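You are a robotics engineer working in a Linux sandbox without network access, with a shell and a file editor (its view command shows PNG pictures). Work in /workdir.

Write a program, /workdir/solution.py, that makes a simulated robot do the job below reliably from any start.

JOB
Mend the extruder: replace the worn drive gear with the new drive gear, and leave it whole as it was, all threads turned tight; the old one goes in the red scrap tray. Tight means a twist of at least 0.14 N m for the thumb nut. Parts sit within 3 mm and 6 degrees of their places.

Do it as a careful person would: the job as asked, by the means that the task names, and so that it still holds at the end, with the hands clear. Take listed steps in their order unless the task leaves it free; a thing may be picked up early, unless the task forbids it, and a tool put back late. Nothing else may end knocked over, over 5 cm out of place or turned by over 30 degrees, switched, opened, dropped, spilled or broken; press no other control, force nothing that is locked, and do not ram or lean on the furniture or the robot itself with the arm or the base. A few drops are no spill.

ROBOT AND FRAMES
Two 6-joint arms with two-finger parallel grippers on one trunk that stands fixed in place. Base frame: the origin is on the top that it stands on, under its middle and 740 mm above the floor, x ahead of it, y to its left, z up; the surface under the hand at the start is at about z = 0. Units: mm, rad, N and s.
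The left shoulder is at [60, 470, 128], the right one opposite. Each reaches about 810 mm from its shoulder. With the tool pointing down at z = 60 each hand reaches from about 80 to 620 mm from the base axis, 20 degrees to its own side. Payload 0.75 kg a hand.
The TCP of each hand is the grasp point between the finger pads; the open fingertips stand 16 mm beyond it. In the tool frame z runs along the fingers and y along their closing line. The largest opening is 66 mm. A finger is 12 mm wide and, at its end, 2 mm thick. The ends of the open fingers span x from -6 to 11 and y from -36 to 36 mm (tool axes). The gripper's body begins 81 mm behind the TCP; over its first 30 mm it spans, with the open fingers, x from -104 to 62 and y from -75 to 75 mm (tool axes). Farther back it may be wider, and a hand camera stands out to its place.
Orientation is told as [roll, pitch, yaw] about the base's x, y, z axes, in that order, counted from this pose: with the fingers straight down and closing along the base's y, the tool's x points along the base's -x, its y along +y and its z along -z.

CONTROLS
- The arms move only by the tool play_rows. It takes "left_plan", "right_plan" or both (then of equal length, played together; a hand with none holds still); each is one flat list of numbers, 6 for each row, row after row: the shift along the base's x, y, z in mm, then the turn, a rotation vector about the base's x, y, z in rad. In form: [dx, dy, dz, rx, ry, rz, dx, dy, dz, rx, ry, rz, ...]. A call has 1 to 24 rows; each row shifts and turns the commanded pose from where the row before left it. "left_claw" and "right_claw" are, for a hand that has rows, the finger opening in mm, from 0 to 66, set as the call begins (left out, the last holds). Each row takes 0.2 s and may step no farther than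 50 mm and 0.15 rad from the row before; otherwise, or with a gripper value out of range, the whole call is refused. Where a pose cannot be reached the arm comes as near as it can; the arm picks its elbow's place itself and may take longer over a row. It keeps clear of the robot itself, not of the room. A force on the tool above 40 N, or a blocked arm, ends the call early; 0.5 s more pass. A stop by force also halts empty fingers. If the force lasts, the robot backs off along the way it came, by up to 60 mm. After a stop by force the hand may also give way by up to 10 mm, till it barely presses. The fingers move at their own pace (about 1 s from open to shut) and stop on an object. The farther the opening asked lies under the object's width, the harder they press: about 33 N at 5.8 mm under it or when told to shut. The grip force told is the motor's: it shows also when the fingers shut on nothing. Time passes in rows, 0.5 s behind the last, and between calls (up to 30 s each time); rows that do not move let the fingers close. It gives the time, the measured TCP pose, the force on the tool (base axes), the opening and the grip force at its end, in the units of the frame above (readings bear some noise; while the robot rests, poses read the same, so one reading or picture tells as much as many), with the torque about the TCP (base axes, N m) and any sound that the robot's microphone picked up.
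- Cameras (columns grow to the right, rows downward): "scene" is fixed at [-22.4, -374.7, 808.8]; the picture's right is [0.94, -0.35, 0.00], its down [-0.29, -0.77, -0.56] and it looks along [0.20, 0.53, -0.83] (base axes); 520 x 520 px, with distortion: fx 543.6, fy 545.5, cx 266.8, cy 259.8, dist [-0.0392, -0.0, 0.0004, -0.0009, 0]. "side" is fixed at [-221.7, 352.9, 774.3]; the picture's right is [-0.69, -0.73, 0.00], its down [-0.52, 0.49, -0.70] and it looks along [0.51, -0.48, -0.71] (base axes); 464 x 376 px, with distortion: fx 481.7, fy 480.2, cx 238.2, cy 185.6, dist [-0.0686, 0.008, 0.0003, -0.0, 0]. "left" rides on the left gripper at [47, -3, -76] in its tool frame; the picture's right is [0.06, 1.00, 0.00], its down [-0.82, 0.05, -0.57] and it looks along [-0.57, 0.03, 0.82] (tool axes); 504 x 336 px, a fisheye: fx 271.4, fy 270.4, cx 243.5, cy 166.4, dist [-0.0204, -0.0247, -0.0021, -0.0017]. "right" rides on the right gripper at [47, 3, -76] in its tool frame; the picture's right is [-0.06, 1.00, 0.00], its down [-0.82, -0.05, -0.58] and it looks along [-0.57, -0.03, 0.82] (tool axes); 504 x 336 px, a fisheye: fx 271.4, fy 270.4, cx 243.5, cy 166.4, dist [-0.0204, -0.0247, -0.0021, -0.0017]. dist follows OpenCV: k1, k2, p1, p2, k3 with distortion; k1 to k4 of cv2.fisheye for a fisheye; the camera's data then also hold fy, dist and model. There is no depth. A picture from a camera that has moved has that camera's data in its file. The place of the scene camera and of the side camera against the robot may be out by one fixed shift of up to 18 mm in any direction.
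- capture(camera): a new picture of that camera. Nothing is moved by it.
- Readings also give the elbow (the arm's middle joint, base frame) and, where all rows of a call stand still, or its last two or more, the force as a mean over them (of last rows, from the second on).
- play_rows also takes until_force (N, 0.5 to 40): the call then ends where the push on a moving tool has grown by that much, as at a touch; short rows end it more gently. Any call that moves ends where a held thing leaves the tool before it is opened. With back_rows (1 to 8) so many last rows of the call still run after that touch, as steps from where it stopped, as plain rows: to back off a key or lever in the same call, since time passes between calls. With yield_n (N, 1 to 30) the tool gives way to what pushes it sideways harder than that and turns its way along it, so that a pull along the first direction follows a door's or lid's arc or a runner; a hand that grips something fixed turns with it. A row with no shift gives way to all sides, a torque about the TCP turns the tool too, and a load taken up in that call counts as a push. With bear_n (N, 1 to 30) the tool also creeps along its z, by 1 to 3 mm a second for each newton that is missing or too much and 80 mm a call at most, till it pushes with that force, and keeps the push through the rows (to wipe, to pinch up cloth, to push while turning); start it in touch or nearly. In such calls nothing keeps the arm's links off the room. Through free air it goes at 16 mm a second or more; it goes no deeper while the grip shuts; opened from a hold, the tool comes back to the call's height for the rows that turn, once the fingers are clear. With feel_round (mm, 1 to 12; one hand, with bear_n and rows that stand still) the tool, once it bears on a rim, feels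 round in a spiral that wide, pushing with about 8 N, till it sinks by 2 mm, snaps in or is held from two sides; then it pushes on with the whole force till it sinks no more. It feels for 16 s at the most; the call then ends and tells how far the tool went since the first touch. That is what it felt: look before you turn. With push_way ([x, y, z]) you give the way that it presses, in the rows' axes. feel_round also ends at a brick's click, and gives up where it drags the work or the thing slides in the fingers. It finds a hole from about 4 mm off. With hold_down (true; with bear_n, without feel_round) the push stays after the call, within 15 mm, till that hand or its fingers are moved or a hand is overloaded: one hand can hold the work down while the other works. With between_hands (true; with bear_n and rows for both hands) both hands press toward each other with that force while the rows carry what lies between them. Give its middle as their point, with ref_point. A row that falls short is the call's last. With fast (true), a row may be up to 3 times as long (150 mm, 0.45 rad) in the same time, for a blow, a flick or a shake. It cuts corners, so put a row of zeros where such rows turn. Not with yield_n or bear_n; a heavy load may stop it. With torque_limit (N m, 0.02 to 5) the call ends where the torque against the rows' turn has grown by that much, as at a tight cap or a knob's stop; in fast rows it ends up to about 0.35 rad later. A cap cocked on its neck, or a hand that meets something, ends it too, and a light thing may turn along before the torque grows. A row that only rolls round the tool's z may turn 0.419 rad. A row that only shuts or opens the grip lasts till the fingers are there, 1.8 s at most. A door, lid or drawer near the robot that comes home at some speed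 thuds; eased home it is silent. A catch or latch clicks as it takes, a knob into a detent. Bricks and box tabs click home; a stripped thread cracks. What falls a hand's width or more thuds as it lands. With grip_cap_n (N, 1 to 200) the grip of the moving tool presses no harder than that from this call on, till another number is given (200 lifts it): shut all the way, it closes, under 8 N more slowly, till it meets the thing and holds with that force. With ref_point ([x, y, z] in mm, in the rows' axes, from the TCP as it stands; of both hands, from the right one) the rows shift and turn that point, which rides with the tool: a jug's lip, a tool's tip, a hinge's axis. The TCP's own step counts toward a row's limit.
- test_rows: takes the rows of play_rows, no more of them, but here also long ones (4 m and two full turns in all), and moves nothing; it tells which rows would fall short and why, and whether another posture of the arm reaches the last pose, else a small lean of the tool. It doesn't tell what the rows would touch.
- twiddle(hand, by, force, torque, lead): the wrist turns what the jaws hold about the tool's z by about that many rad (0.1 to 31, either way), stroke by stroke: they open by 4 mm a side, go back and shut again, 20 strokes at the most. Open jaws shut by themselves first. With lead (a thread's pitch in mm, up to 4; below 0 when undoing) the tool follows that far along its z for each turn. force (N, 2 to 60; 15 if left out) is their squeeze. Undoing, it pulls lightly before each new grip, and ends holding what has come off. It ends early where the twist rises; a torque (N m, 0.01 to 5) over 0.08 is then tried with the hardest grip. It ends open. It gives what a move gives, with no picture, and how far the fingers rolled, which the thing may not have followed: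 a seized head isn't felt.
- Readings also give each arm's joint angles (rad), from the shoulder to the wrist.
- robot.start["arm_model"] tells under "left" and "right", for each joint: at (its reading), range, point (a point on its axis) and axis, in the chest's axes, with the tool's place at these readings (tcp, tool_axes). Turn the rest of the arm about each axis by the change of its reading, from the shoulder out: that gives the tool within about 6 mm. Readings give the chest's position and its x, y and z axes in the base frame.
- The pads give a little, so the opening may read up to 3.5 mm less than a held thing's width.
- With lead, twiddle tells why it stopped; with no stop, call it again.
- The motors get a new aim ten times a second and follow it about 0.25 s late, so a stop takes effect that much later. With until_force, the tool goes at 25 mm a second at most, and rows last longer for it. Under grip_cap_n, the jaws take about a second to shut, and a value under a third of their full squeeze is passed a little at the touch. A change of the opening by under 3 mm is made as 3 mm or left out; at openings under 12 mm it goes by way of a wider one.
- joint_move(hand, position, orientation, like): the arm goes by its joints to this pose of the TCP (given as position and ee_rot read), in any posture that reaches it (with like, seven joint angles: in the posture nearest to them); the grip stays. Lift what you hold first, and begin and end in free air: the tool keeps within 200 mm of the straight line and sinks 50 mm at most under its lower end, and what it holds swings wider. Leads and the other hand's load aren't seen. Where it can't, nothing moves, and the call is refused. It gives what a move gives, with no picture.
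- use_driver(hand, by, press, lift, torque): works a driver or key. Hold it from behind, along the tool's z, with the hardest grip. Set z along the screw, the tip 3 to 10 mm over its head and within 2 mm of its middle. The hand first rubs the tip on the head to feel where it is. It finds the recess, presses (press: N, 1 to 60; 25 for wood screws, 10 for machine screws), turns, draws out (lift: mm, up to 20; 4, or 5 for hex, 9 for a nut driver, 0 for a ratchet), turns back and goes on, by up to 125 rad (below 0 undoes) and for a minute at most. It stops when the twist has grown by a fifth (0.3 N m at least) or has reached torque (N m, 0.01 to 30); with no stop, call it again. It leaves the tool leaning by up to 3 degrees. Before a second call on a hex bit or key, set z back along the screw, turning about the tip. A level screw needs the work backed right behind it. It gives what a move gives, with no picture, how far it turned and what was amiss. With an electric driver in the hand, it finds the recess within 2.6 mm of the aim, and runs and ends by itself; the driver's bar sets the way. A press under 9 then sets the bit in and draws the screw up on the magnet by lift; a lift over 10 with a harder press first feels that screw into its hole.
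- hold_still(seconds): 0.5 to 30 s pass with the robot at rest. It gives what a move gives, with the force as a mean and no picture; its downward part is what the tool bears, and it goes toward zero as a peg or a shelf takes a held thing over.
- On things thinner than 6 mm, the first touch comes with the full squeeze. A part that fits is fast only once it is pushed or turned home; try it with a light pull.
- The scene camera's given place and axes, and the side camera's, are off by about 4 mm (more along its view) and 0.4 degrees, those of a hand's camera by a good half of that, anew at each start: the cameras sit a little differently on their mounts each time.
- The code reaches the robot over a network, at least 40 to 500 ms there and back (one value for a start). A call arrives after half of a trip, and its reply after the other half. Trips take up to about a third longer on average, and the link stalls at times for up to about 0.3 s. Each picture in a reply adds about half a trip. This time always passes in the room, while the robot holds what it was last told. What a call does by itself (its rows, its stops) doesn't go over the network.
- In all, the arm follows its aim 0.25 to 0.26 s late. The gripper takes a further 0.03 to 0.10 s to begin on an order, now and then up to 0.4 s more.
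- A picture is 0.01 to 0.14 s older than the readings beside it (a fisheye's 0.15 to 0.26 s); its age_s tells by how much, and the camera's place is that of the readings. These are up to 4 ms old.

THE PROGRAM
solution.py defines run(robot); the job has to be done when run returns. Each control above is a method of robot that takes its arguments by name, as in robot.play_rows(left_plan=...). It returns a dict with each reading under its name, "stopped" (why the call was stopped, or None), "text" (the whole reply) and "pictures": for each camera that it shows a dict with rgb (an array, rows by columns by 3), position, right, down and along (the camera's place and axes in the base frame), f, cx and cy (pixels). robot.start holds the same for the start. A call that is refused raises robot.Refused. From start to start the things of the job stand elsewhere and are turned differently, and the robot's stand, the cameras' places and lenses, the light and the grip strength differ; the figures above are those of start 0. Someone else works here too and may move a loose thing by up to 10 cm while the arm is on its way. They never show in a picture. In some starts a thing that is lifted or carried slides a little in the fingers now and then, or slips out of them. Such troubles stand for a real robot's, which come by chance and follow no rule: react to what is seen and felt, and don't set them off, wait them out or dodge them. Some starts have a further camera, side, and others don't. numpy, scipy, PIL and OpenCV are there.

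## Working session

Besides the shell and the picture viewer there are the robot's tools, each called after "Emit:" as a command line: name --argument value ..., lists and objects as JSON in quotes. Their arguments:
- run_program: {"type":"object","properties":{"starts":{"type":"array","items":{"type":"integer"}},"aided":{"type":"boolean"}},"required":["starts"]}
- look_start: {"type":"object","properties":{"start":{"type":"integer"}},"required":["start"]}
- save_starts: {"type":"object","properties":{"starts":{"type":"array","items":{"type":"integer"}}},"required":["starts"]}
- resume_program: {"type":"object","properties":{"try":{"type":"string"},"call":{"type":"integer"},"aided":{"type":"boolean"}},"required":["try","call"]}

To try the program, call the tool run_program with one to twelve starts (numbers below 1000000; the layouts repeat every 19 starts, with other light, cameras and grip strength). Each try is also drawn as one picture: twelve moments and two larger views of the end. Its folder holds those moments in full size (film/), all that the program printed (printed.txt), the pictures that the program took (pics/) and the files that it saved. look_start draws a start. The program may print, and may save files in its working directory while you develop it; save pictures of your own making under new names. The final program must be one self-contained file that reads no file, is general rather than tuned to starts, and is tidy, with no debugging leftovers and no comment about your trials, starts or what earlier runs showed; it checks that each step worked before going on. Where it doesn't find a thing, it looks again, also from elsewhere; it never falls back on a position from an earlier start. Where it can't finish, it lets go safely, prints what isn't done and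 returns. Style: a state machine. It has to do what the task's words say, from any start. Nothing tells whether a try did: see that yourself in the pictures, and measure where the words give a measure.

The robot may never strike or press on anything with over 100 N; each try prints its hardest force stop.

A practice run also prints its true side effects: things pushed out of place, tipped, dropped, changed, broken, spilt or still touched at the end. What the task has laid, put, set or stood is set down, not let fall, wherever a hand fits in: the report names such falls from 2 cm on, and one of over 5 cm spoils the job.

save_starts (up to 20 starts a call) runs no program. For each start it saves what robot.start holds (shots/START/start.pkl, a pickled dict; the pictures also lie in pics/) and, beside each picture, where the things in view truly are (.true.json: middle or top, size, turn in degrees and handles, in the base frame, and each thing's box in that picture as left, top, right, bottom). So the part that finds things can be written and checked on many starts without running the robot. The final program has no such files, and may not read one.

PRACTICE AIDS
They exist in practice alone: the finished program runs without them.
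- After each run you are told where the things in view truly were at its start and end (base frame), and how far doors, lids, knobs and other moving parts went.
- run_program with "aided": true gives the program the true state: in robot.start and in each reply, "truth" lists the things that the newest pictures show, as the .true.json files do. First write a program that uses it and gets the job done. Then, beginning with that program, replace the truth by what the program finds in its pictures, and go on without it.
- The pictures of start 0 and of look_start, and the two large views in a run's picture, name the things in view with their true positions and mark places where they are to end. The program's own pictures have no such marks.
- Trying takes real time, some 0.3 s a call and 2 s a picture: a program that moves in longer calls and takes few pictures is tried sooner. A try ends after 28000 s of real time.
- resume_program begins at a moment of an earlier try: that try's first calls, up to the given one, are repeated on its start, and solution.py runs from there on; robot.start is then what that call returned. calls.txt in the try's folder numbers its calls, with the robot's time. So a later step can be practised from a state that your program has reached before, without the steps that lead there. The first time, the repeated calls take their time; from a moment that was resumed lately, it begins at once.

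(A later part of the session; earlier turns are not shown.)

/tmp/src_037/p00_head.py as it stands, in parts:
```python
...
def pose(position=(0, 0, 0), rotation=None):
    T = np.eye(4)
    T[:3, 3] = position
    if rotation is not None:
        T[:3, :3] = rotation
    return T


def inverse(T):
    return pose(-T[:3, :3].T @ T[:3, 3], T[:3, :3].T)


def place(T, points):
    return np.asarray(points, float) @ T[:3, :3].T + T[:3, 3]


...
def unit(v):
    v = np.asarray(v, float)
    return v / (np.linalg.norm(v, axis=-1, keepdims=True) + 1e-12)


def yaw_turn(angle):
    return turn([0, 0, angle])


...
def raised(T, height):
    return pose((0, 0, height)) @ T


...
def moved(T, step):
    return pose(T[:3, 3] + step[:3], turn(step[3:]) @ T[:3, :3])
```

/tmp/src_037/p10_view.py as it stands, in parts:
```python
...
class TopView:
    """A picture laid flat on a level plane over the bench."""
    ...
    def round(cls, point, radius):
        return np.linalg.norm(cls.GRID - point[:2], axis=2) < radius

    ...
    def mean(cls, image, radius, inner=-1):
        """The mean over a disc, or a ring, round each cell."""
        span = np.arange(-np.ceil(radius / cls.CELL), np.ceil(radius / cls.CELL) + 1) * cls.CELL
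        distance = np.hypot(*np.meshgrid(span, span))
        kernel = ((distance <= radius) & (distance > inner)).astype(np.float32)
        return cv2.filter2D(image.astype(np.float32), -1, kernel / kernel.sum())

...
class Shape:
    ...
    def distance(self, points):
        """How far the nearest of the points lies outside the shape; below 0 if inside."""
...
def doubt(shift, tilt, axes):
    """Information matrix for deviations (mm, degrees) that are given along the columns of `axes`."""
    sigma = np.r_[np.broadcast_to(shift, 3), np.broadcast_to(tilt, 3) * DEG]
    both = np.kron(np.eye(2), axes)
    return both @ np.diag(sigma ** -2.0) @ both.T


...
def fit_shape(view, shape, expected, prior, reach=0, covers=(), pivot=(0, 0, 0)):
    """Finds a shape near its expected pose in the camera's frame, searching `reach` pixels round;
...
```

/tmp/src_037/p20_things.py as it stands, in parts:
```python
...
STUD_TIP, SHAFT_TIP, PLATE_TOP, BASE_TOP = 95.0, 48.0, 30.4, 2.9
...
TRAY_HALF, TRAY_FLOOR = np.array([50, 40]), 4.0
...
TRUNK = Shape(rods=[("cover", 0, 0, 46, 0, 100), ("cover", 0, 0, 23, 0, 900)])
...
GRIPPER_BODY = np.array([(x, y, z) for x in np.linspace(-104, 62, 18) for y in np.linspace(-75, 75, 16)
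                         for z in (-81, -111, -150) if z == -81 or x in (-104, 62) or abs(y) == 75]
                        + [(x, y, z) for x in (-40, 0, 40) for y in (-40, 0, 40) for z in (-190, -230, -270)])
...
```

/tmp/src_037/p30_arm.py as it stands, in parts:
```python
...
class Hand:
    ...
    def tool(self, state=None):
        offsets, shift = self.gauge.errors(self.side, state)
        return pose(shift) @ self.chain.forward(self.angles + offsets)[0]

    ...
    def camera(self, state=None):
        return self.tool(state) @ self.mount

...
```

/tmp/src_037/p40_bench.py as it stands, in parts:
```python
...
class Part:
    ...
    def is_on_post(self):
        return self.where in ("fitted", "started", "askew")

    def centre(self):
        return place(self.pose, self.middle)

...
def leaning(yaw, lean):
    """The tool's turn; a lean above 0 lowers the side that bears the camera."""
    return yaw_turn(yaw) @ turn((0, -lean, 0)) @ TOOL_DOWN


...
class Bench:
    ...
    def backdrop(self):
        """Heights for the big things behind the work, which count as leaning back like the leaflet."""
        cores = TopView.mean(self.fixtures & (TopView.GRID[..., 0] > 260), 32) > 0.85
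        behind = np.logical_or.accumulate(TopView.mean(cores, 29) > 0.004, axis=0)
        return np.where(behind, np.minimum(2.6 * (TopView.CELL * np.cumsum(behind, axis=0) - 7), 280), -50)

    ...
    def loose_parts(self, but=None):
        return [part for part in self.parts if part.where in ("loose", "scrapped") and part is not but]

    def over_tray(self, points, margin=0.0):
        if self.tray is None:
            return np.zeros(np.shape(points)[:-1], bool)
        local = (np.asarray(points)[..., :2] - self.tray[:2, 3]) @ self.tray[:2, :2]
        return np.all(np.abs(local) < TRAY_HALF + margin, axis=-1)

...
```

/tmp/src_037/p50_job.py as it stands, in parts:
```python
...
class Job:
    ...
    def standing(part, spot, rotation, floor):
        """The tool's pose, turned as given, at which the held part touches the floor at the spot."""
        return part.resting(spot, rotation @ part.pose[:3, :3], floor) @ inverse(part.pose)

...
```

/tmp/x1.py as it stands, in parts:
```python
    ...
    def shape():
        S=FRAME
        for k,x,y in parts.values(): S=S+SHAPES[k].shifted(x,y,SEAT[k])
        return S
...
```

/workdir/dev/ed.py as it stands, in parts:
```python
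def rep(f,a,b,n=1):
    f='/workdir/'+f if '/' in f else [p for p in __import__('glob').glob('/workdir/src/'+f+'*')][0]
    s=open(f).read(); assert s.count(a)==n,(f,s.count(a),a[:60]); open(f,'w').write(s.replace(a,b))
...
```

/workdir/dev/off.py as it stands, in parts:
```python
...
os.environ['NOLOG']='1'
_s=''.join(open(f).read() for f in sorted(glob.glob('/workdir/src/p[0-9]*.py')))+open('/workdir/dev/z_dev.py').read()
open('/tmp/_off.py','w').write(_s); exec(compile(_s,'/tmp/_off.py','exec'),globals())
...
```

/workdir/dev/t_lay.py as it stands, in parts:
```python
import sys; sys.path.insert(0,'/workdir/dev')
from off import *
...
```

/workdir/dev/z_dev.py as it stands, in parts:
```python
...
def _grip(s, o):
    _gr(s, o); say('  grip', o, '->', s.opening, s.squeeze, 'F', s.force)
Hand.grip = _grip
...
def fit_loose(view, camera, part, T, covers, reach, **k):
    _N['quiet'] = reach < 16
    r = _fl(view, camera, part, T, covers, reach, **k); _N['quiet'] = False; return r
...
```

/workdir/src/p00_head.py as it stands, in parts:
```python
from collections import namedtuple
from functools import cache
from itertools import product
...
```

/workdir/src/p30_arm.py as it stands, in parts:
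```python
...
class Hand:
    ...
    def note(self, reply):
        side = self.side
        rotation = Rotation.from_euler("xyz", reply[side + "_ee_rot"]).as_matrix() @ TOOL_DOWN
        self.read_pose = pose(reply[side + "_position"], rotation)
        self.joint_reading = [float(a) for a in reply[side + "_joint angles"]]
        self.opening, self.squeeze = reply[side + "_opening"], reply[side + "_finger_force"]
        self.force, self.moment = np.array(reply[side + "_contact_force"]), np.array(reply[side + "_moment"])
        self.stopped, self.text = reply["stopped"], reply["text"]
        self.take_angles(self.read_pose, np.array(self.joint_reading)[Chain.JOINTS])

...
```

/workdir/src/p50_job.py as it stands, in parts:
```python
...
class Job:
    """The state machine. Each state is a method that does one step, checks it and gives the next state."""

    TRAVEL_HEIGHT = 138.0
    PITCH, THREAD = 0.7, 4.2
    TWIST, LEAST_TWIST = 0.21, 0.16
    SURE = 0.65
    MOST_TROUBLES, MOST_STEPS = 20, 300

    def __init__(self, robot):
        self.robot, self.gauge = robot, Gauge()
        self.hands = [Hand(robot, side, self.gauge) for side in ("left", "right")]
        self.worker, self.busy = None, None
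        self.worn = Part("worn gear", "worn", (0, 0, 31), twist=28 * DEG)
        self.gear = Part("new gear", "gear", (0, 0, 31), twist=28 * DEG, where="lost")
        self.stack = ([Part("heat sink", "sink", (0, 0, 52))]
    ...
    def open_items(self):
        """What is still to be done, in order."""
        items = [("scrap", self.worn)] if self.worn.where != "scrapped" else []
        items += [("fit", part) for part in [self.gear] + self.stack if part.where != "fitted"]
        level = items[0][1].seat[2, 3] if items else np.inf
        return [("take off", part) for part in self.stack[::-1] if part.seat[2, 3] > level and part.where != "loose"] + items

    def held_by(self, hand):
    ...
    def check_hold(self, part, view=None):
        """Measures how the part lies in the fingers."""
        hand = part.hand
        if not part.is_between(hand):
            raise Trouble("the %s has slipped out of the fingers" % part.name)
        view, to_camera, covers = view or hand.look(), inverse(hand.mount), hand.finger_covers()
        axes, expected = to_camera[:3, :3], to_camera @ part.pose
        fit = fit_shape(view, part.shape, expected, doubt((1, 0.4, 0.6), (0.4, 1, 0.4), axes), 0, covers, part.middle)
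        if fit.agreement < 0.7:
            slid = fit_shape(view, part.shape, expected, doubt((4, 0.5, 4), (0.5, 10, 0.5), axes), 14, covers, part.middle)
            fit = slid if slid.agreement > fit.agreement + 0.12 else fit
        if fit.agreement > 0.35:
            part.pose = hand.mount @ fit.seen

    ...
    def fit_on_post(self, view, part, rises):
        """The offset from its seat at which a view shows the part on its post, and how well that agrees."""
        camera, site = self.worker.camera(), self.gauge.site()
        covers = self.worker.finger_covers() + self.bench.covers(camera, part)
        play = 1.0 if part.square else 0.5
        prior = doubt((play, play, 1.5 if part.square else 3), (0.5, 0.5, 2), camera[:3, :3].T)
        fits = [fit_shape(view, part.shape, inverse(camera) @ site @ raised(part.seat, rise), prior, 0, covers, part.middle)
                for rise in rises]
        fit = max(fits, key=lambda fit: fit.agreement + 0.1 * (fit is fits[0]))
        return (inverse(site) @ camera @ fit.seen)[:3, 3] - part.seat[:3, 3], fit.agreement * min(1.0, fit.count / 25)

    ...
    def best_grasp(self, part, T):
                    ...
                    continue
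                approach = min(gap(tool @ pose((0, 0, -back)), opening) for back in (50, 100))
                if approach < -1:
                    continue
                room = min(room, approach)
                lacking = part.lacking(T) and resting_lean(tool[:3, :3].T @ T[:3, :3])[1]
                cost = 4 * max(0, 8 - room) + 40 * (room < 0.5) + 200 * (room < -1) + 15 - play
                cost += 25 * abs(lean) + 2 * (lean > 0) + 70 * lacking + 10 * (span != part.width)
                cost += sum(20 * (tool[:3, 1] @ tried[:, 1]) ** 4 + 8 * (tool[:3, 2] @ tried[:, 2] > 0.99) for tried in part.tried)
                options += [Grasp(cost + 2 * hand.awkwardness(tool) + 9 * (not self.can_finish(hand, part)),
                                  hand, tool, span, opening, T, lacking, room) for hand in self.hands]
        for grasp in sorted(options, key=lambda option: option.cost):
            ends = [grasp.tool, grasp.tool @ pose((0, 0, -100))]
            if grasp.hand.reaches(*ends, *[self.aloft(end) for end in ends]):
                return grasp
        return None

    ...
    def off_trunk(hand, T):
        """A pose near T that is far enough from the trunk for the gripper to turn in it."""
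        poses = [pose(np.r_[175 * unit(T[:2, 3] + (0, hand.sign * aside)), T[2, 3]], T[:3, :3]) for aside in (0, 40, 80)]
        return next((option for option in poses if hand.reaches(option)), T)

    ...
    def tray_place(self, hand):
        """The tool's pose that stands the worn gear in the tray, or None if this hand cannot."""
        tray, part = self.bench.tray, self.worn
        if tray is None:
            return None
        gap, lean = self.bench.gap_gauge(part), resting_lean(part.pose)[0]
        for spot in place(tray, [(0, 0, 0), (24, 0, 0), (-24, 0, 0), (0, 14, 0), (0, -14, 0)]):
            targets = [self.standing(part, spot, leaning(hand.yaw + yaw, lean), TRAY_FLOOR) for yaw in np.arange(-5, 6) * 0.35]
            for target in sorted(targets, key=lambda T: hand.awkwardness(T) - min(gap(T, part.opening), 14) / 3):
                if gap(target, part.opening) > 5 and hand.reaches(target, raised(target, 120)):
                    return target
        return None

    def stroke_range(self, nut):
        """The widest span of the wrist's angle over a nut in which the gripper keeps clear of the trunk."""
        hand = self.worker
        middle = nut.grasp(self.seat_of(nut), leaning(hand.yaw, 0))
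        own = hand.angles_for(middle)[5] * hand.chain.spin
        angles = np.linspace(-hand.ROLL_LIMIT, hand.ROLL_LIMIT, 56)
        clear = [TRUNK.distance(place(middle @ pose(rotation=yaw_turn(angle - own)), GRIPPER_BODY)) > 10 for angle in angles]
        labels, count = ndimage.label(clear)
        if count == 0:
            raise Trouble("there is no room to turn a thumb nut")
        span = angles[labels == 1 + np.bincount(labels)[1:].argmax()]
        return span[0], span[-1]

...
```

```bash
cd /workdir; cat src/p20_things.py src/p40_bench.py
```

```text
# ---------------------------------------------------------------- the things of the job

STUDS = ((20.0, -20.0), (-20.0, 20.0))
STUD_TIP, SHAFT_TIP, PLATE_TOP, BASE_TOP = 95.0, 48.0, 30.4, 2.9
GEAR_TEETH = 26
LEANS = (-38 * DEG, 52 * DEG)
CORNERS = [(x, y) for x in (-20, 20) for y in (-20, 20)]

FRAME = Shape(
    boxes=[("blue", -33.75, 33.75, -39.45, 39.45, 0, 2.9), ("blue", -11.65, 11.65, -61.8, 61.8, 0, 2.9),
           ("blue", -27, 27, -34, -21, 2.9, 18), ("blue", -27, 27, 21, 34, 2.9, 18),
           ("cover", -21, 21, -21, 21, 2.9, 25.2), ("red", -26.8, 26.8, -27, 26.7, 25.2, 30.4),
           ("black", -25.6, 10.8, -25.8, -12.3, 30.4, 38.1), ("cover", 27.5, 72, -17, 1, 19, 36),
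           ("cover", -52, -27.5, -11, -5, 25, 31)],
    rods=[("white", 0, y, 4.35, 2.9, 6.4) for y in (-52.2, 52.2)] + [("white", 0, -15.5, 5.85, 38.1, 46.6)]
    + [("gold", x, y, 4.06, 30.4, 52) for x, y in STUDS] + [("white", x, y, 1.7, 52, STUD_TIP - 0.5) for x, y in STUDS])

EXTRUDER_ROOM = Shape(boxes=[("cover", -34, 34, -40, 40, 0, 19), ("cover", -12, 12, -62, 62, 0, 7),
                             ("cover", -31, 31, -31, 31, 0, 101), ("cover", -53, 74, -18, 2, 18, 37)])
STUD_ROOM = Shape(rods=[("cover", x, y, 4, 30, STUD_TIP) for x, y in STUDS] + [("cover", 0, 0, 2.5, 30, SHAFT_TIP)])
TRAY = Shape(boxes=[("red", -50, 50, y - 3, y + 3, 0, 28) for y in (-37, 37)]
             + [("red", x - 3, x + 3, -40, 40, 0, 28) for x in (-47, 47)])
TRAY_HALF, TRAY_FLOOR = np.array([50, 40]), 4.0
ARM_FOOT = Shape(rods=[("cover", 0, 0, 130, -128, 20)])
TRUNK = Shape(rods=[("cover", 0, 0, 46, 0, 100), ("cover", 0, 0, 23, 0, 900)])

SHAPES = {
    "nut": Shape(rods=[("orange", 0, 0, 10.55, 3.3, 14.1), ("orange", 0, 0, 5, 0, 3.3)],
                 marks=[("hole", 0, 0, 2.06, z) for z in (0, 14.1)]),
    "fan": Shape(boxes=[("black", -24.9, 24.9, -24.9, 24.9, 0.2, 11)],
                 marks=[("teal", 0, 0, 9.1, 11)] + [("hole", x, y, 2.56, z) for x, y in CORNERS for z in (0.2, 11)]),
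    "spacer": Shape(rods=[("chalk", 0, 0, 6, 0, 11)], marks=[("hole", 0, 0, 2.34, z) for z in (0, 11)], spacing=0.8),
    "sink": Shape(boxes=[("metal", 14, 25.05, -24.9, 24.9, 0, 12), ("metal", -25.05, -14, -24.9, 24.9, 0, 12),
                         ("cover", -14, 14, -24.9, 24.9, 0, 11.9)],
                  marks=[("hole", x, y, 2.56, z) for x, y in CORNERS for z in (0, 12)]),
    "worn": Shape(rods=[("soot", 0, 0, 8, 0, 11), ("orange", 0, 0, 8, 11, 15), ("soot", 0, 0, 8, 15, 18)], spacing=0.8),
    "gear": Shape(rods=[("gold", 0, 0, 8, 0, 18)], marks=[("hole", 0, 0, 2.5, z) for z in (0, 18)], spacing=0.8),
}

BLADE = [(-1, -0.1, 15.2), (8.4, -0.1, 15.2), (9, 1.9, 14.9), (-1, 1.9, 14.9), (15.7, 17, -19.2), (-13, 17, -19.2),
         (-24.9, 6.6, -50.5), (19, 5.2, -38), (-25, 28, -50), (20, 27, -42)]
KNUCKLE = [(x, y, z) for y in (7, 28.5) for x, z in ((20, -42), (26, -45.5), (27.5, -52), (25, -60), (20, -70),
                                                     (15, -80), (-25, -80), (-25, -50))]
GRIPPER_BODY = np.array([(x, y, z) for x in np.linspace(-104, 62, 18) for y in np.linspace(-75, 75, 16)
                         for z in (-81, -111, -150) if z == -81 or x in (-104, 62) or abs(y) == 75]
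                        + [(x, y, z) for x in (-40, 0, 40) for y in (-40, 0, 40) for z in (-190, -230, -270)])
FINGER_EDGES = [((-0.92, -0.1, 15.12), (8.33, -0.05, 15.19), 6, 0.15, 0.85),
                ((-24.9, 6.59, -50.53), (-0.92, -0.1, 15.12), 30, 0.15, 0.97),
                ((8.99, 1.92, 14.81), (15.69, 16.97, -19.2), 16, 0.08, 0.75)]


def finger_points(points, side, opening):
    return np.array(points, float) * (1, side, 1) + (0, side * opening / 2, 0)


def filled(corners):
    """Points spread through the convex body that has these corners."""
    corners = np.array(corners, float)
    i, j = np.triu_indices(len(corners), 1)
    return np.vstack([corners] + [corners[i] + share * (corners[j] - corners[i]) for share in (0.12, 0.3, 0.5, 0.7, 0.88)])


@cache
def both_fingers(opening):
    return np.vstack([finger_points(np.vstack([filled(BLADE), KNUCKLE]), side, opening) for side in (1, -1)])


class FingerOutline:
    """The edges of both fingers as the hand's camera sees them, in the tool's frame."""

    def __init__(self, opening):
        found = []
        for side in (1, -1):
            for a, b, count, first, last in FINGER_EDGES:
                a, b = finger_points([a, b], side, opening)
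                share = np.linspace(first, last, count)[:, None]
                found.append(np.c_[a + (b - a) * share, np.tile(side * unit(b - a), (count, 1))])
        self.edges = np.vstack(found)
        self.weights = np.ones(len(self.edges))
        self.before, self.after = np.full(len(self.edges), "ground"), np.full(len(self.edges), "black")


# ---------------------------------------------------------------- the bench

class Part:
    """A part of the extruder. `where` is "fitted", "started" (a nut that is not tight), "askew" (on its post,
    but not as it should be), "held", "loose", "lost" or "scrapped". `pose` is in the tool's frame while it is
    held, else in the base frame. On its post it lies `offset` off its seat, in the extruder's axes."""

    KINDS = {  # colour, width, height, height of the grip's middle, square
        "nut": ("orange", 21.1, 14.1, 9.5, False), "fan": ("black", 49.8, 11, 6.5, True),
        "spacer": ("white", 12, 11, 6.5, False), "sink": ("white", 50.1, 12, 7, True),
        "worn": ("soot", 15.5, 18, 13.2, False), "gear": ("gold", 15.5, 18, 13.2, False)}

    def __init__(self, name, kind, seat, twist=0.0, where="fitted"):
        self.name, self.kind, self.shape = name, kind, SHAPES[kind]
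        self.colour, self.width, self.height, self.hold, self.square = self.KINDS[kind]
        self.radius = self.width / 2 * (np.sqrt(2) if self.square else 1)
        self.middle = np.array([0, 0, self.height / 2])
        self.pad = np.array([0.0 if kind == "nut" else 2.5, 0, 11])
        self.on_shaft, self.lopsided = kind in ("gear", "worn"), kind in ("nut", "worn")
        self.post_tip = SHAFT_TIP if self.on_shaft else STUD_TIP
        self.span = self.width
        self.seat = pose(seat, yaw_turn(twist))
        self.where, self.pose, self.hand, self.in_doubt = where, None, None, False
        self.offset, self.not_at, self.tried = np.zeros(3), [], []

    @property
    def opening(self):
        return min(66.0, self.span + 15)

    def is_on_post(self):
        return self.where in ("fitted", "started", "askew")

    def centre(self):
        return place(self.pose, self.middle)

    def take(self, hand, T):
        """Notes that the hand has gripped the part at pose T; the pads square it up between them."""
        local = inverse(hand.tool()) @ T
        middle, rotation, closing = place(local, self.middle) * (1, 0, 1), local[:3, :3], np.array([0, 1.0, 0])
        if self.square or self.span != self.width:
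            face = max(np.r_[rotation.T, -rotation.T], key=lambda normal: normal[1])
            rotation = turn(np.cross(face, closing)) @ rotation
        else:
            axis = unit(rotation[:, 2] * (1, 0, 1))
            rotation = np.c_[closing, np.cross(axis, closing), axis]
        self.where, self.hand, self.pose = "held", hand, pose(middle, rotation) @ pose(-self.middle)

    def is_between(self, hand):
        return self.span - 4.5 < hand.opening < self.span + 2

    def grips(self, T):
        """The yaws of the tool at which the fingers can close on the part at pose T, each with the span between them."""
        if not self.square and abs(T[2, 2]) > 0.7:
            return [(yaw, self.width) for yaw in np.arange(24) * 15 * DEG]
        faces = T[:3, :2].T if self.square else [np.cross(UP, T[:3, 2])]
        faces = [(face, self.width) for face in faces] + [(T[:3, 2], self.height)]
        return [(np.arctan2(face[1], face[0]) + side * np.pi / 2, span)
                for face, span in faces if abs(face[2]) < 0.5 for side in (1, -1)]

    def flipped(self, T):
        return T @ pose(self.middle, turn((np.pi, 0, 0))) @ pose(-self.middle)

    def lacking(self, T):
        """How many quarter turns the part, at pose T, is from standing as it has to."""
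        return 0 if self.kind == "worn" else int(round(np.arccos(np.clip(T[2, 2], -1, 1)) / (np.pi / 2)))

    def found_at(self, T):
        """Notes the part as loose at pose T. Of the turns that have the same outline, it keeps that nearest
        to its last; which of them is true stays in doubt until the part has been seen from near."""
        if self.pose is not None:
            last = self.pose[:3, :3]
            if not self.lopsided and T[:3, 2] @ last[:, 2] < 0:
                T = self.flipped(T)
            between = T[:3, :3].T @ last
            spin = np.arctan2(between[1, 0] - between[0, 1], between[0, 0] + between[1, 1])
            T = T @ pose(rotation=yaw_turn(spin - self.square * wrap(spin, np.pi / 2)))
        self.where, self.pose, self.in_doubt = "loose", T, self.kind not in ("spacer", "worn")

    def lose(self):
        """Notes that the part is to be sought elsewhere than at its pose."""
        self.where = "lost"
        self.not_at.append(self.centre())

    def grasp(self, T, rotation):
        """The tool's pose, turned as given, with its pads on the part at pose T."""
        centre, heights = place(T, self.middle), self.heights(T)
        if T[2, 2] > 0.7:
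            centre[2] = heights.min() + self.hold
        else:
            centre += T[:3, 2] * (1, 1, 0) * (abs(T[:3, 2] @ rotation[:, 1]) < 0.7) * min(3.0, self.hold + 1 - self.middle[2])
            centre[2] = max(centre[2] + 1, heights.max() - 12)
        tool = pose(centre, rotation) @ pose(-self.pad)
        return raised(tool, max(0.0, heights.min() + 2.2 - place(tool, BLADE)[:, 2].min()))

    def heights(self, T):
        return place(T, self.shape.edges(np.zeros(3))[:, :3])[:, 2]

    def resting(self, point, rotation, floor=0.0):
        """The pose, turned as given, in which the part rests on the floor with its middle over the point."""
        T = pose((point[0], point[1], 0), rotation) @ pose(-self.middle)
        return raised(T, floor - self.heights(T).min())

    def ways_to_lie(self):
        """Turns that between them come near the outline of every way in which the part can rest."""
        flat = [yaw_turn(yaw) for yaw in np.arange(4 if self.square else 1) * np.pi / 8]
        flat += [turn((np.pi, 0, 0))] * self.lopsided
        yaws = np.arange(16 if self.lopsided else 8) * np.pi / 8
        return flat + [yaw_turn(yaw) @ turn((np.pi / 2, 0, 0)) for yaw in yaws]


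def leaning(yaw, lean):
    """The tool's turn; a lean above 0 lowers the side that bears the camera."""
    return yaw_turn(yaw) @ turn((0, -lean, 0)) @ TOOL_DOWN


def upright_lean(in_tool):
    """The lean of the tool at which a part, turned as given in the tool's frame, stands upright."""
    return np.arctan2(-in_tool[0, 2], -in_tool[2, 2])


def resting_lean(in_tool):
    """The lean at which to set a held part down, and the quarter turns that it then lacks to stand upright."""
    if abs(in_tool[1, 2]) > 0.7:
        return wrap(np.arctan2(-in_tool[0, 0], -in_tool[2, 0]), np.pi / 2), 1
    for quarters in (0, 1, -1, 2):
        lean = wrap(upright_lean(in_tool) - quarters * np.pi / 2)
        if LEANS[0] - 8 * DEG < lean < LEANS[1] + 8 * DEG:
            return np.clip(lean, *LEANS), abs(quarters)


def extruder_signs(view, camera):
    """Where a picture shows the fan's hub with the nuts beside it, and at which yaw of the extruder."""
    hub = TopView.mean(TopView(view, camera, 86).of(view.colours["teal"]), 8)
    nuts = TopView.mean(TopView(view, camera, 97).of(view.colours["orange"]), 8)
    yaws = np.arange(-np.pi / 2, np.pi / 2, 7.5 * DEG)
    pairs = np.array([sum(np.roll(nuts, np.round(-(yaw_turn(yaw)[:2, :2] @ stud) / TopView.CELL).astype(int), (0, 1))
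                          for stud in STUDS) for yaw in yaws])
    return hub * pairs.max(axis=0) / 2, yaws[pairs.argmax(axis=0)]


def find_tray(view, camera):
    """The pose of the red tray in a picture, which may hide some of it, and the share of it that shows."""
    top = TopView(view, camera, 22)
    votes = np.where(top.of(view.colours["red"]) > 0.5, 1.0, -1.0 * top.seen).astype(np.float32)
    span = np.arange(-33, 34) * TopView.CELL
    offsets, found = np.stack(np.meshgrid(span, span, indexing="ij"), axis=-1), []
    for yaw in np.arange(0, 180, 4) * DEG:
        inside = np.all(np.abs(offsets @ yaw_turn(yaw)[:2, :2]) < TRAY_HALF, axis=-1).astype(np.float32)
        shares = cv2.filter2D(votes, -1, inside / inside.sum(), borderType=cv2.BORDER_CONSTANT)
        found.append((pose((*TopView.GRID.reshape(-1, 2)[shares.argmax()], 0), yaw_turn(yaw)), shares.max()))
    return max(found, key=lambda fit: fit[1])


def fit_loose(view, camera, part, T, covers, reach, yaw=6.0):
    """Fits a part that rests near pose T; gives its pose and how well that agrees, from 0 to 1."""
    prior = doubt((4, 4, 1.5), (1, 1, yaw), camera[:3, :3].T)
    fit = fit_shape(view, part.shape, inverse(camera) @ T, prior, reach, covers, part.middle)
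    found = camera @ fit.seen
    spin = turn_of(found[:3, :3] @ T[:3, :3].T)[2] if part.square or abs(T[2, 2]) < 0.7 else 0.0
    level = pose(place(found, part.middle), yaw_turn(spin) @ T[:3, :3]) @ pose(-part.middle)
    return level, fit.agreement * min(1.0, fit.count / 25)


def colour_share(view, seen, part):
    """How much of the part's colour the picture has within its outline."""
    points = 0.7 * part.shape.edges(np.zeros(3))[::3, :3] + 0.3 * part.middle
    return np.minimum(view.sample(view.colours[part.colour], view.project(place(seen, points))[None]), 1).mean()


def face_signs(view, seen, part):
    """Reads the end face of a part that is turned to the camera. Gives whether the pose takes it for the top,
    how much it looks like the top (above 1: it does), and whether its fins run crosswise; None if it shows badly."""
    top = seen[:3, 2] @ place(seen, part.middle) < 0
    face = (seen if top else part.flipped(seen)) @ pose((0, 0, part.height))
    if unit(face[:3, 3]) @ face[:3, 2] > -0.6 or np.linalg.norm(face[:3, 3]) > 150:
        return None

    def colours(x, y):
        points = place(face, np.stack(np.broadcast_arrays(x, y, 0.0), axis=-1))
        pixels = view.project(points.reshape(-1, 3)).reshape(points.shape[:2] + (2,))
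        return np.log(view.sample(view.rgb, pixels) + 20)

    angles = np.linspace(0, 2 * np.pi, 208, endpoint=False)

    def rings(*radii):
        return colours(np.outer(radii, np.cos(angles)), np.outer(radii, np.sin(angles)))

    if part.kind == "fan":  # a teal hub
        return top, np.median(rings(2, 4, 6) @ (-1, 1, 0)) / 0.25, False
    if part.kind == "nut":  # no collar
        steps = np.abs(np.diff(rings(3.8, 4.4, 5, 5.6, 6.2, 6.8).mean(axis=2), 2, axis=0)).max(axis=0)
        return top, 0.13 / np.percentile(steps, 80), False
    if part.kind == "sink":  # fins
        span = np.arange(-12, 12, 0.5)
        light = colours(span[:, None], span).mean(axis=2)
        ripples = [np.abs(np.fft.rfft(np.diff(light.mean(axis=axis))))[6:9].max() for axis in (1, 0)]
        return top, max(ripples) / 0.3, ripples[1] > ripples[0]
    rim = rings(7.1, 7.35, 7.6, 7.85, 8.1).mean(axis=0)  # teeth
    rim -= ndimage.gaussian_filter1d(rim, 4, axis=0, mode="wrap")
    power = (np.abs(np.fft.rfft(np.tanh(rim / (2 * rim.std(axis=0))), axis=0)) ** 2).sum(axis=1)
    return top, power[GEAR_TEETH - 1:GEAR_TEETH + 2].max() / power[GEAR_TEETH + np.r_[-9:-3, 4:10]].mean() / 3.6, False


def likely_spots(view, camera, part, floor, allowed):
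    """Points of the allowed cells at which a picture shows something like the part, on the bench with open ground round it."""
    top = TopView(view, camera, floor + 0.6 * part.height)
    bare = view.bare()
    likeness = np.minimum(view.colours[part.colour] * (2 if part.kind == "sink" else 1), 1)
    image = top.of((1 - bare) * likeness)
    score = TopView.mean(image, 0.45 * part.width)
    if floor == 0:
        score -= TopView.mean(image, part.radius + 14, part.radius + 5)
        ground = top.of(np.max([bare, view.colours["red"], view.colours["blue"]], axis=0))
        ring = [TopView.mean(cells, part.radius + 20, part.radius + 8) for cells in (ground, top.seen)]
        score *= ramp(ring[0] / (ring[1] + 0.05), 0.1, 0.85)
    return TopView.peaks(score * allowed, 0.12, 3)


class Bench:
    """What is known of the bench top: where it is bare, and what stands on it."""

    def __init__(self, gauge, parts):
        self.gauge, self.parts = gauge, parts
        self.tray, self.tray_vagueness = None, np.inf
        self.bare_votes, self.votes = np.zeros((2,) + TopView.GRID.shape[:2])
        self.fixtures = np.zeros(TopView.GRID.shape[:2], bool)

    def mask_extruder(self, view, camera, shape):
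        """Keeps the shape's solids, its blue base aside, out of the picture's top views."""
        seen = inverse(camera) @ self.gauge.site()
        boxes = shape.boxes + [(material, x - r, x + r, y - r, y + r, low, high) for material, x, y, r, low, high in shape.rods]
        for material, *limits in boxes:
            if material != "blue":
                view.mask(place(seen, filled(list(product(limits[:2], limits[2:4], limits[4:])))), 2)

    def take_in(self, view, camera):
        """Adds what a picture shows of the bare mat; steep and recent views count most."""
        self.mask_extruder(view, camera, EXTRUDER_ROOM)
        top = TopView(view, camera, 0)
        weight = top.seen * top.steepness ** 6
        self.bare_votes += weight * (top.of(view.bare()) - 0.5 * self.bare_votes)
        self.votes += weight * (1 - 0.5 * self.votes)

    def bare(self):
        return self.bare_votes > 0.62 * self.votes

    def unknown(self):
        """The cells that are neither bare nor taken by a thing whose shape is known."""
        known = self.over_tray(TopView.GRID, 20) | TopView.round(self.gauge.state[:2], 80) | TopView.round(np.zeros(2), 90)
        for part in self.loose_parts():
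            known = known | TopView.round(part.centre(), part.radius + 14)
        return ~self.bare() & ~known | self.fixtures

    def note_fixtures(self):
        """Takes for fixed what is unknown and too big to be a gear."""
        unknown = self.unknown()
        labels, _ = ndimage.label(unknown | ndimage.binary_closing(unknown, iterations=4))
        self.fixtures = (labels > 0) & (np.bincount(labels.ravel())[labels] * TopView.CELL ** 2 > 1400)

    def backdrop(self):
        """Heights for the big things behind the work, which count as leaning back like the leaflet."""
        cores = TopView.mean(self.fixtures & (TopView.GRID[..., 0] > 260), 32) > 0.85
        behind = np.logical_or.accumulate(TopView.mean(cores, 29) > 0.004, axis=0)
        return np.where(behind, np.minimum(2.6 * (TopView.CELL * np.cumsum(behind, axis=0) - 7), 280), -50)

    def note_tray(self, view, camera, anyway=False):
        """Takes the tray's pose from a picture that shows it, unless a nearer or fuller one has shown it."""
        found, share = find_tray(view, camera)
        vagueness = np.linalg.norm(camera[:3, 3] - found[:3, 3]) + 600 * (1 - share)
        if share > 0.45 and (anyway or self.tray is None or vagueness < self.tray_vagueness):
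            self.tray, self.tray_vagueness = found, vagueness
            self.fixtures &= ~self.over_tray(TopView.GRID, 20)
        return share > 0.45

    def loose_parts(self, but=None):
        return [part for part in self.parts if part.where in ("loose", "scrapped") and part is not but]

    def over_tray(self, points, margin=0.0):
        if self.tray is None:
            return np.zeros(np.shape(points)[:-1], bool)
        local = (np.asarray(points)[..., :2] - self.tray[:2, 3]) @ self.tray[:2, :2]
        return np.all(np.abs(local) < TRAY_HALF + margin, axis=-1)

    def deck(self):
        """The height of the extruder's top face as it now stands."""
        return max([PLATE_TOP] + [part.seat[2, 3] + part.height for part in self.parts if part.square and part.is_on_post()])

    def solids(self, but=None):
        """The shapes of the extruder, a part aside, and of the tray, each with its pose."""
        return [(self.assembly(but), self.gauge.site())] + [(TRAY, self.tray)] * (self.tray is not None)

    def covers(self, camera, but=None):
        return [(shape, inverse(camera) @ T) for shape, T in self.solids(but)]

    def assembly(self, but=None):
        shape = FRAME
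        for part in self.parts:
            if part.is_on_post() and part is not but:
                shape = shape + part.shape.shifted(*(part.seat[:3, 3] + part.offset))
        return shape

    def free_room(self):
        """For each cell, how far off the nearest thing is."""
        taken = ~self.bare() | self.over_tray(TopView.GRID, 5) | TopView.round(np.zeros(2), 90)
        for part in self.loose_parts():
            taken = taken | TopView.round(part.centre(), part.radius)
        return ndimage.distance_transform_edt(~taken) * TopView.CELL

    def gap_gauge(self, part):
        """A function that tells how much room the gripper has in a pose and at an opening, the part aside.
        Things that are known only as not being the mat count as being higher the wider they are."""
        solids = self.solids() + [(TRUNK, np.eye(4)), (STUD_ROOM, self.gauge.site())]
        solids += [(other.shape, other.pose) for other in self.loose_parts(part)]
        solids = [(shape, inverse(T)) for shape, T in solids]
        unknown = self.unknown()
        heights = np.where(unknown, 2 + 1.3 * TopView.CELL * ndimage.distance_transform_edt(unknown), -50)
        heights = np.maximum(heights, self.backdrop())

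        def gap(T, opening):
            gaps = []
            for points, spare in ((place(T, both_fingers(opening)), 0), (place(T, GRIPPER_BODY), 2)):
                gaps += [shape.distance(place(back, points)) - spare for shape, back in solids]
                gaps.append((points[:, 2] - heights[TopView.cells(points)]).min() - spare + 5)
            return min(gaps)

        return gap

    def spot(self, view, camera, covers, part, on_deck=False):
        """Seeks a loose part in a picture, on the bench or on top of the extruder; gives its pose and how well that agrees."""
        site, deck = self.gauge.site(), self.deck()
        if on_deck:
            allowed = TopView.round(site[:2, 3], 36)
        else:
            self.mask_extruder(view, camera, self.assembly())
            x, y = np.moveaxis(TopView.GRID, -1, 0)
            allowed = (x < 520) & ((x > 0) | (np.abs(y) > 200)) & (self.backdrop() < 20) & (TopView.mean(self.fixtures, 24) < 0.8)
        taken = [(other.centre(), other.radius + 3) for other in self.loose_parts(part)] + [(point, 12) for point in part.not_at]
        taken += [(np.zeros(2), 45)] + [(place(site, other.seat[:3, 3]), other.radius) for other in self.parts
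                  if on_deck and other.is_on_post() and other.seat[2, 3] >= deck]
        for point, radius in taken:
            allowed &= ~TopView.round(point, radius)
        found, cluttered = [(None, 0.0)], TopView.mean(self.fixtures, 14) > (0.2 if part.colour == "white" else 0.7)
        for point in likely_spots(view, camera, part, deck * on_deck, allowed):
            on_base = FRAME.distance(place(inverse(site), [(*point, 1)])) < 0
            floor = deck if on_deck else TRAY_FLOOR * self.over_tray(point) + BASE_TOP * on_base
            for rotation in part.ways_to_lie():
                T, agreement = fit_loose(view, camera, part, part.resting(point, rotation, floor),
                                         covers + self.covers(camera), 12 if part.square else 5, yaw=12)
                centre = place(T, part.middle)
                room = min(shape.distance(place(inverse(at), [centre])) for shape, at in self.solids())
                if room > 0.3 * min(part.width, part.height) and allowed[TopView.cells(centre)]:
                    agreement *= ramp(colour_share(view, inverse(camera) @ T, part), 0.08, 0.25)
                    found.append((T, agreement * (0.75 if cluttered[TopView.cells(centre)] else 1)))
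        return max(found, key=lambda fit: fit[1])
```

```bash
cd /workdir; sed -n 372,404p src/p10_view.py; cat > /tmp/e.py <<'EOF'
import sys; sys.path.insert(0,'/workdir/dev')
from ed import *
rep('p00','from collections import namedtuple\n','''"""Mends the extruder: swaps its worn drive gear for the new one.

One arm takes the stack apart (thumb nuts, fan, spacers, heat sink, worn gear) and parks the parts on free spots of
the bench. The worn gear goes in the red tray, the new gear on the shaft, and the stack back in the reverse order.
The other arm fetches and carries what the first does not reach.

The arms' readings are put right all along by fitting the extruder's shape in the hand cameras' pictures (Gauge).
Job is the state machine; it chooses each step from where the parts are known to be, so that it also takes up a part
that has slipped or been moved.

Lengths are in mm and angles in rad; poses are 4 x 4 matrices.
"""

from collections import namedtuple
''')
rep('p30','self.opening, self.squeeze = reply[side + "_opening"], reply[side + "_finger_force"]','self.opening = reply[side + "_opening"]')
rep('dev/z_dev.py','s.opening, s.squeeze,','s.opening,')
rep('p20','''    return np.vstack([corners] + [corners[i] + share * (corners[j] - corners[i]) for share in (0.12, 0.3, 0.5, 0.7, 0.88)])
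''','''    shares = (0.12, 0.3, 0.5, 0.7, 0.88)
    return np.vstack([corners] + [corners[i] + share * (corners[j] - corners[i]) for share in shares])
''')
rep('p40','"""The yaws of the tool at which the fingers can close on the part at pose T, each with the span between them."""','"""The tool\'s yaws at which the fingers can close on the part at pose T, each with the span between them."""')
rep('p40','''            centre += T[:3, 2] * (1, 1, 0) * (abs(T[:3, 2] @ rotation[:, 1]) < 0.7) * min(3.0, self.hold + 1 - self.middle[2])
''','''            if abs(T[:3, 2] @ rotation[:, 1]) < 0.7:
                centre += T[:3, 2] * (1, 1, 0) * min(3.0, self.hold + 1 - self.middle[2])
''')
rep('p40','"""Points of the allowed cells at which a picture shows something like the part, on the bench with open ground round it."""','"""The allowed points at which a picture shows something like the part; on the bench, with open ground round it."""')
rep('p40','''        boxes = shape.boxes + [(material, x - r, x + r, y - r, y + r, low, high) for material, x, y, r, low, high in shape.rods]
        for material, *limits in boxes:
''','''        rods = [(material, x - r, x + r, y - r, y + r, low, high) for material, x, y, r, low, high in shape.rods]
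        for material, *limits in shape.boxes + rods:
''')
rep('p40','''        known = self.over_tray(TopView.GRID, 20) | TopView.round(self.gauge.state[:2], 80) | TopView.round(np.zeros(2), 90)
''','''        known = TopView.round(self.gauge.state[:2], 80) | TopView.round(np.zeros(2), 90)
        known = known | self.over_tray(TopView.GRID, 20)
''')
rep('p40','''        return max([PLATE_TOP] + [part.seat[2, 3] + part.height for part in self.parts if part.square and part.is_on_post()])
''','''        tops = [part.seat[2, 3] + part.height for part in self.parts if part.square and part.is_on_post()]
        return max([PLATE_TOP] + tops)
''')
rep('p40','"""Seeks a loose part in a picture, on the bench or on top of the extruder; gives its pose and how well that agrees."""','"""Seeks a loose part in a picture, on the bench or on the extruder; gives its pose and how well that agrees."""')
rep('p40','''            allowed = (x < 520) & ((x > 0) | (np.abs(y) > 200)) & (self.backdrop() < 20) & (TopView.mean(self.fixtures, 24) < 0.8)
        taken = [(other.centre(), other.radius + 3) for other in self.loose_parts(part)] + [(point, 12) for point in part.not_at]
        taken += [(np.zeros(2), 45)] + [(place(site, other.seat[:3, 3]), other.radius) for other in self.parts
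                  if on_deck and other.is_on_post() and other.seat[2, 3] >= deck]
''','''            allowed = (x < 520) & ((x > 0) | (np.abs(y) > 200))
            allowed &= (self.backdrop() < 20) & (TopView.mean(self.fixtures, 24) < 0.8)
        taken = [(np.zeros(2), 45)] + [(point, 12) for point in part.not_at]
        taken += [(other.centre(), other.radius + 3) for other in self.loose_parts(part)]
        taken += [(place(site, other.seat[:3, 3]), other.radius) for other in self.parts
                  if on_deck and other.is_on_post() and other.seat[2, 3] >= deck]
''')
rep('p50','''        return [("take off", part) for part in self.stack[::-1] if part.seat[2, 3] > level and part.where != "loose"] + items
''','''        in_the_way = [part for part in self.stack[::-1] if part.seat[2, 3] > level and part.where != "loose"]
        return [("take off", part) for part in in_the_way] + items
''')
rep('p50','''            slid = fit_shape(view, part.shape, expected, doubt((4, 0.5, 4), (0.5, 10, 0.5), axes), 14, covers, part.middle)
''','''            sliding = doubt((4, 0.5, 4), (0.5, 10, 0.5), axes)
            slid = fit_shape(view, part.shape, expected, sliding, 14, covers, part.middle)
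''')
rep('p50','''        fits = [fit_shape(view, part.shape, inverse(camera) @ site @ raised(part.seat, rise), prior, 0, covers, part.middle)
                for rise in rises]
''','''        guesses = [inverse(camera) @ site @ raised(part.seat, rise) for rise in rises]
        fits = [fit_shape(view, part.shape, guess, prior, 0, covers, part.middle) for guess in guesses]
''')
rep('p50','''                cost += sum(20 * (tool[:3, 1] @ tried[:, 1]) ** 4 + 8 * (tool[:3, 2] @ tried[:, 2] > 0.99) for tried in part.tried)
''','''                for tried in part.tried:
                    cost += 20 * (tool[:3, 1] @ tried[:, 1]) ** 4 + 8 * (tool[:3, 2] @ tried[:, 2] > 0.99)
''')
rep('p50','''        poses = [pose(np.r_[175 * unit(T[:2, 3] + (0, hand.sign * aside)), T[2, 3]], T[:3, :3]) for aside in (0, 40, 80)]
''','''        points = [175 * unit(T[:2, 3] + (0, hand.sign * aside)) for aside in (0, 40, 80)]
        poses = [pose((*point, T[2, 3]), T[:3, :3]) for point in points]
''')
rep('p50','''        for spot in place(tray, [(0, 0, 0), (24, 0, 0), (-24, 0, 0), (0, 14, 0), (0, -14, 0)]):
            targets = [self.standing(part, spot, leaning(hand.yaw + yaw, lean), TRAY_FLOOR) for yaw in np.arange(-5, 6) * 0.35]
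''','''        rotations = [leaning(hand.yaw + yaw, lean) for yaw in np.arange(-5, 6) * 0.35]
        for spot in place(tray, [(0, 0, 0), (24, 0, 0), (-24, 0, 0), (0, 14, 0), (0, -14, 0)]):
            targets = [self.standing(part, spot, rotation, TRAY_FLOOR) for rotation in rotations]
''')
rep('p50','''        clear = [TRUNK.distance(place(middle @ pose(rotation=yaw_turn(angle - own)), GRIPPER_BODY)) > 10 for angle in angles]
        labels, count = ndimage.label(clear)
''','''        tools = [middle @ pose(rotation=yaw_turn(angle - own)) for angle in angles]
        labels, count = ndimage.label([TRUNK.distance(place(tool, GRIPPER_BODY)) > 10 for tool in tools])
''')
rep('p50','''        if fit_loose(view, hand.camera(), part, part.pose, covers, 0)[1] < self.SURE \\
                or not self.bench.over_tray(part.centre(), -8):
''','''        _, agreement = fit_loose(view, hand.camera(), part, part.pose, covers, 0)
        if agreement < self.SURE or not self.bench.over_tray(part.centre(), -8):
''')
rep('p50','MOST_TROUBLES, MOST_STEPS = 20, 300','MOST_TROUBLES, MOST_STEPS = 20, 220')
EOF
python3 /tmp/e.py; awk 'length>120 {print FILENAME":"FNR": "$0}' src/*.py
```

```text
            scale = max(scale, 0.5)
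            weight = outline.weights * trust / (1 + ((offset - slopes @ step) / scale) ** 2) ** 2 / (2 * scale) ** 2
            information = slopes.T @ (slopes * weight[:, None])
            step = np.linalg.solve(information + prior,
                                   slopes.T @ (weight * offset) + prior @ difference(expected, current))
        current, offset = moved(current, step), offset - slopes @ step
    agreement = np.average(ramp(trust, 0.1, 0.5) * (np.abs(offset) < 1.0), weights=outline.weights) if count >= 8 else 0.0
    return Fit(current @ inverse(shift), information, agreement, count)


def best_shifts(view, outline, seen, reach, count):
    """The shifts in the picture, up to `reach` pixels, at which the outline lies best on edges."""
    pixels, normals = pixel_normals(view, seen, outline.edges)
    span = np.arange(-reach, reach + 0.01, 1.0)
    grid = np.stack(np.meshgrid(span, span), axis=-1)
    total = np.zeros(grid.shape[:2])
    stride = max(1, len(pixels) // 250)
    images = dict(view.colours, any=view.smooth)
    for i in range(0, len(pixels), stride):
        at = grid + pixels[i]
        score, known = 0, False
        for sign, material in ((-1, outline.before[i]), (1, outline.after[i])):
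            if material in images and outline.before[i] != outline.after[i]:
                score = score + sign * (view.sample(images[material], at + 1.5 * normals[i])
                                        - view.sample(images[material], at - 1.5 * normals[i]))
                known = True
        size = np.linalg.norm(view.sample(view.smooth, at + normals[i]) - view.sample(view.smooth, at - normals[i]), axis=2)
        total += outline.weights[i] * (0.5 * size / (size + 20) + (np.clip(score, -0.3, 0.7) if known else 0))
    total = cv2.GaussianBlur(total, (0, 0), 1.0)
    peaks = np.argwhere(total == ndimage.maximum_filter(total, 5))
    peaks = sorted(peaks, key=lambda p: -total[p[0], p[1]])[:count]
    return [grid[r, c] for r, c in peaks]

src/p10_view.py:378:     agreement = np.average(ramp(trust, 0.1, 0.5) * (np.abs(offset) < 1.0), weights=outline.weights) if count >= 8 else 0.0
src/p10_view.py:398:         size = np.linalg.norm(view.sample(view.smooth, at + normals[i]) - view.sample(view.smooth, at - normals[i]), axis=2)
```

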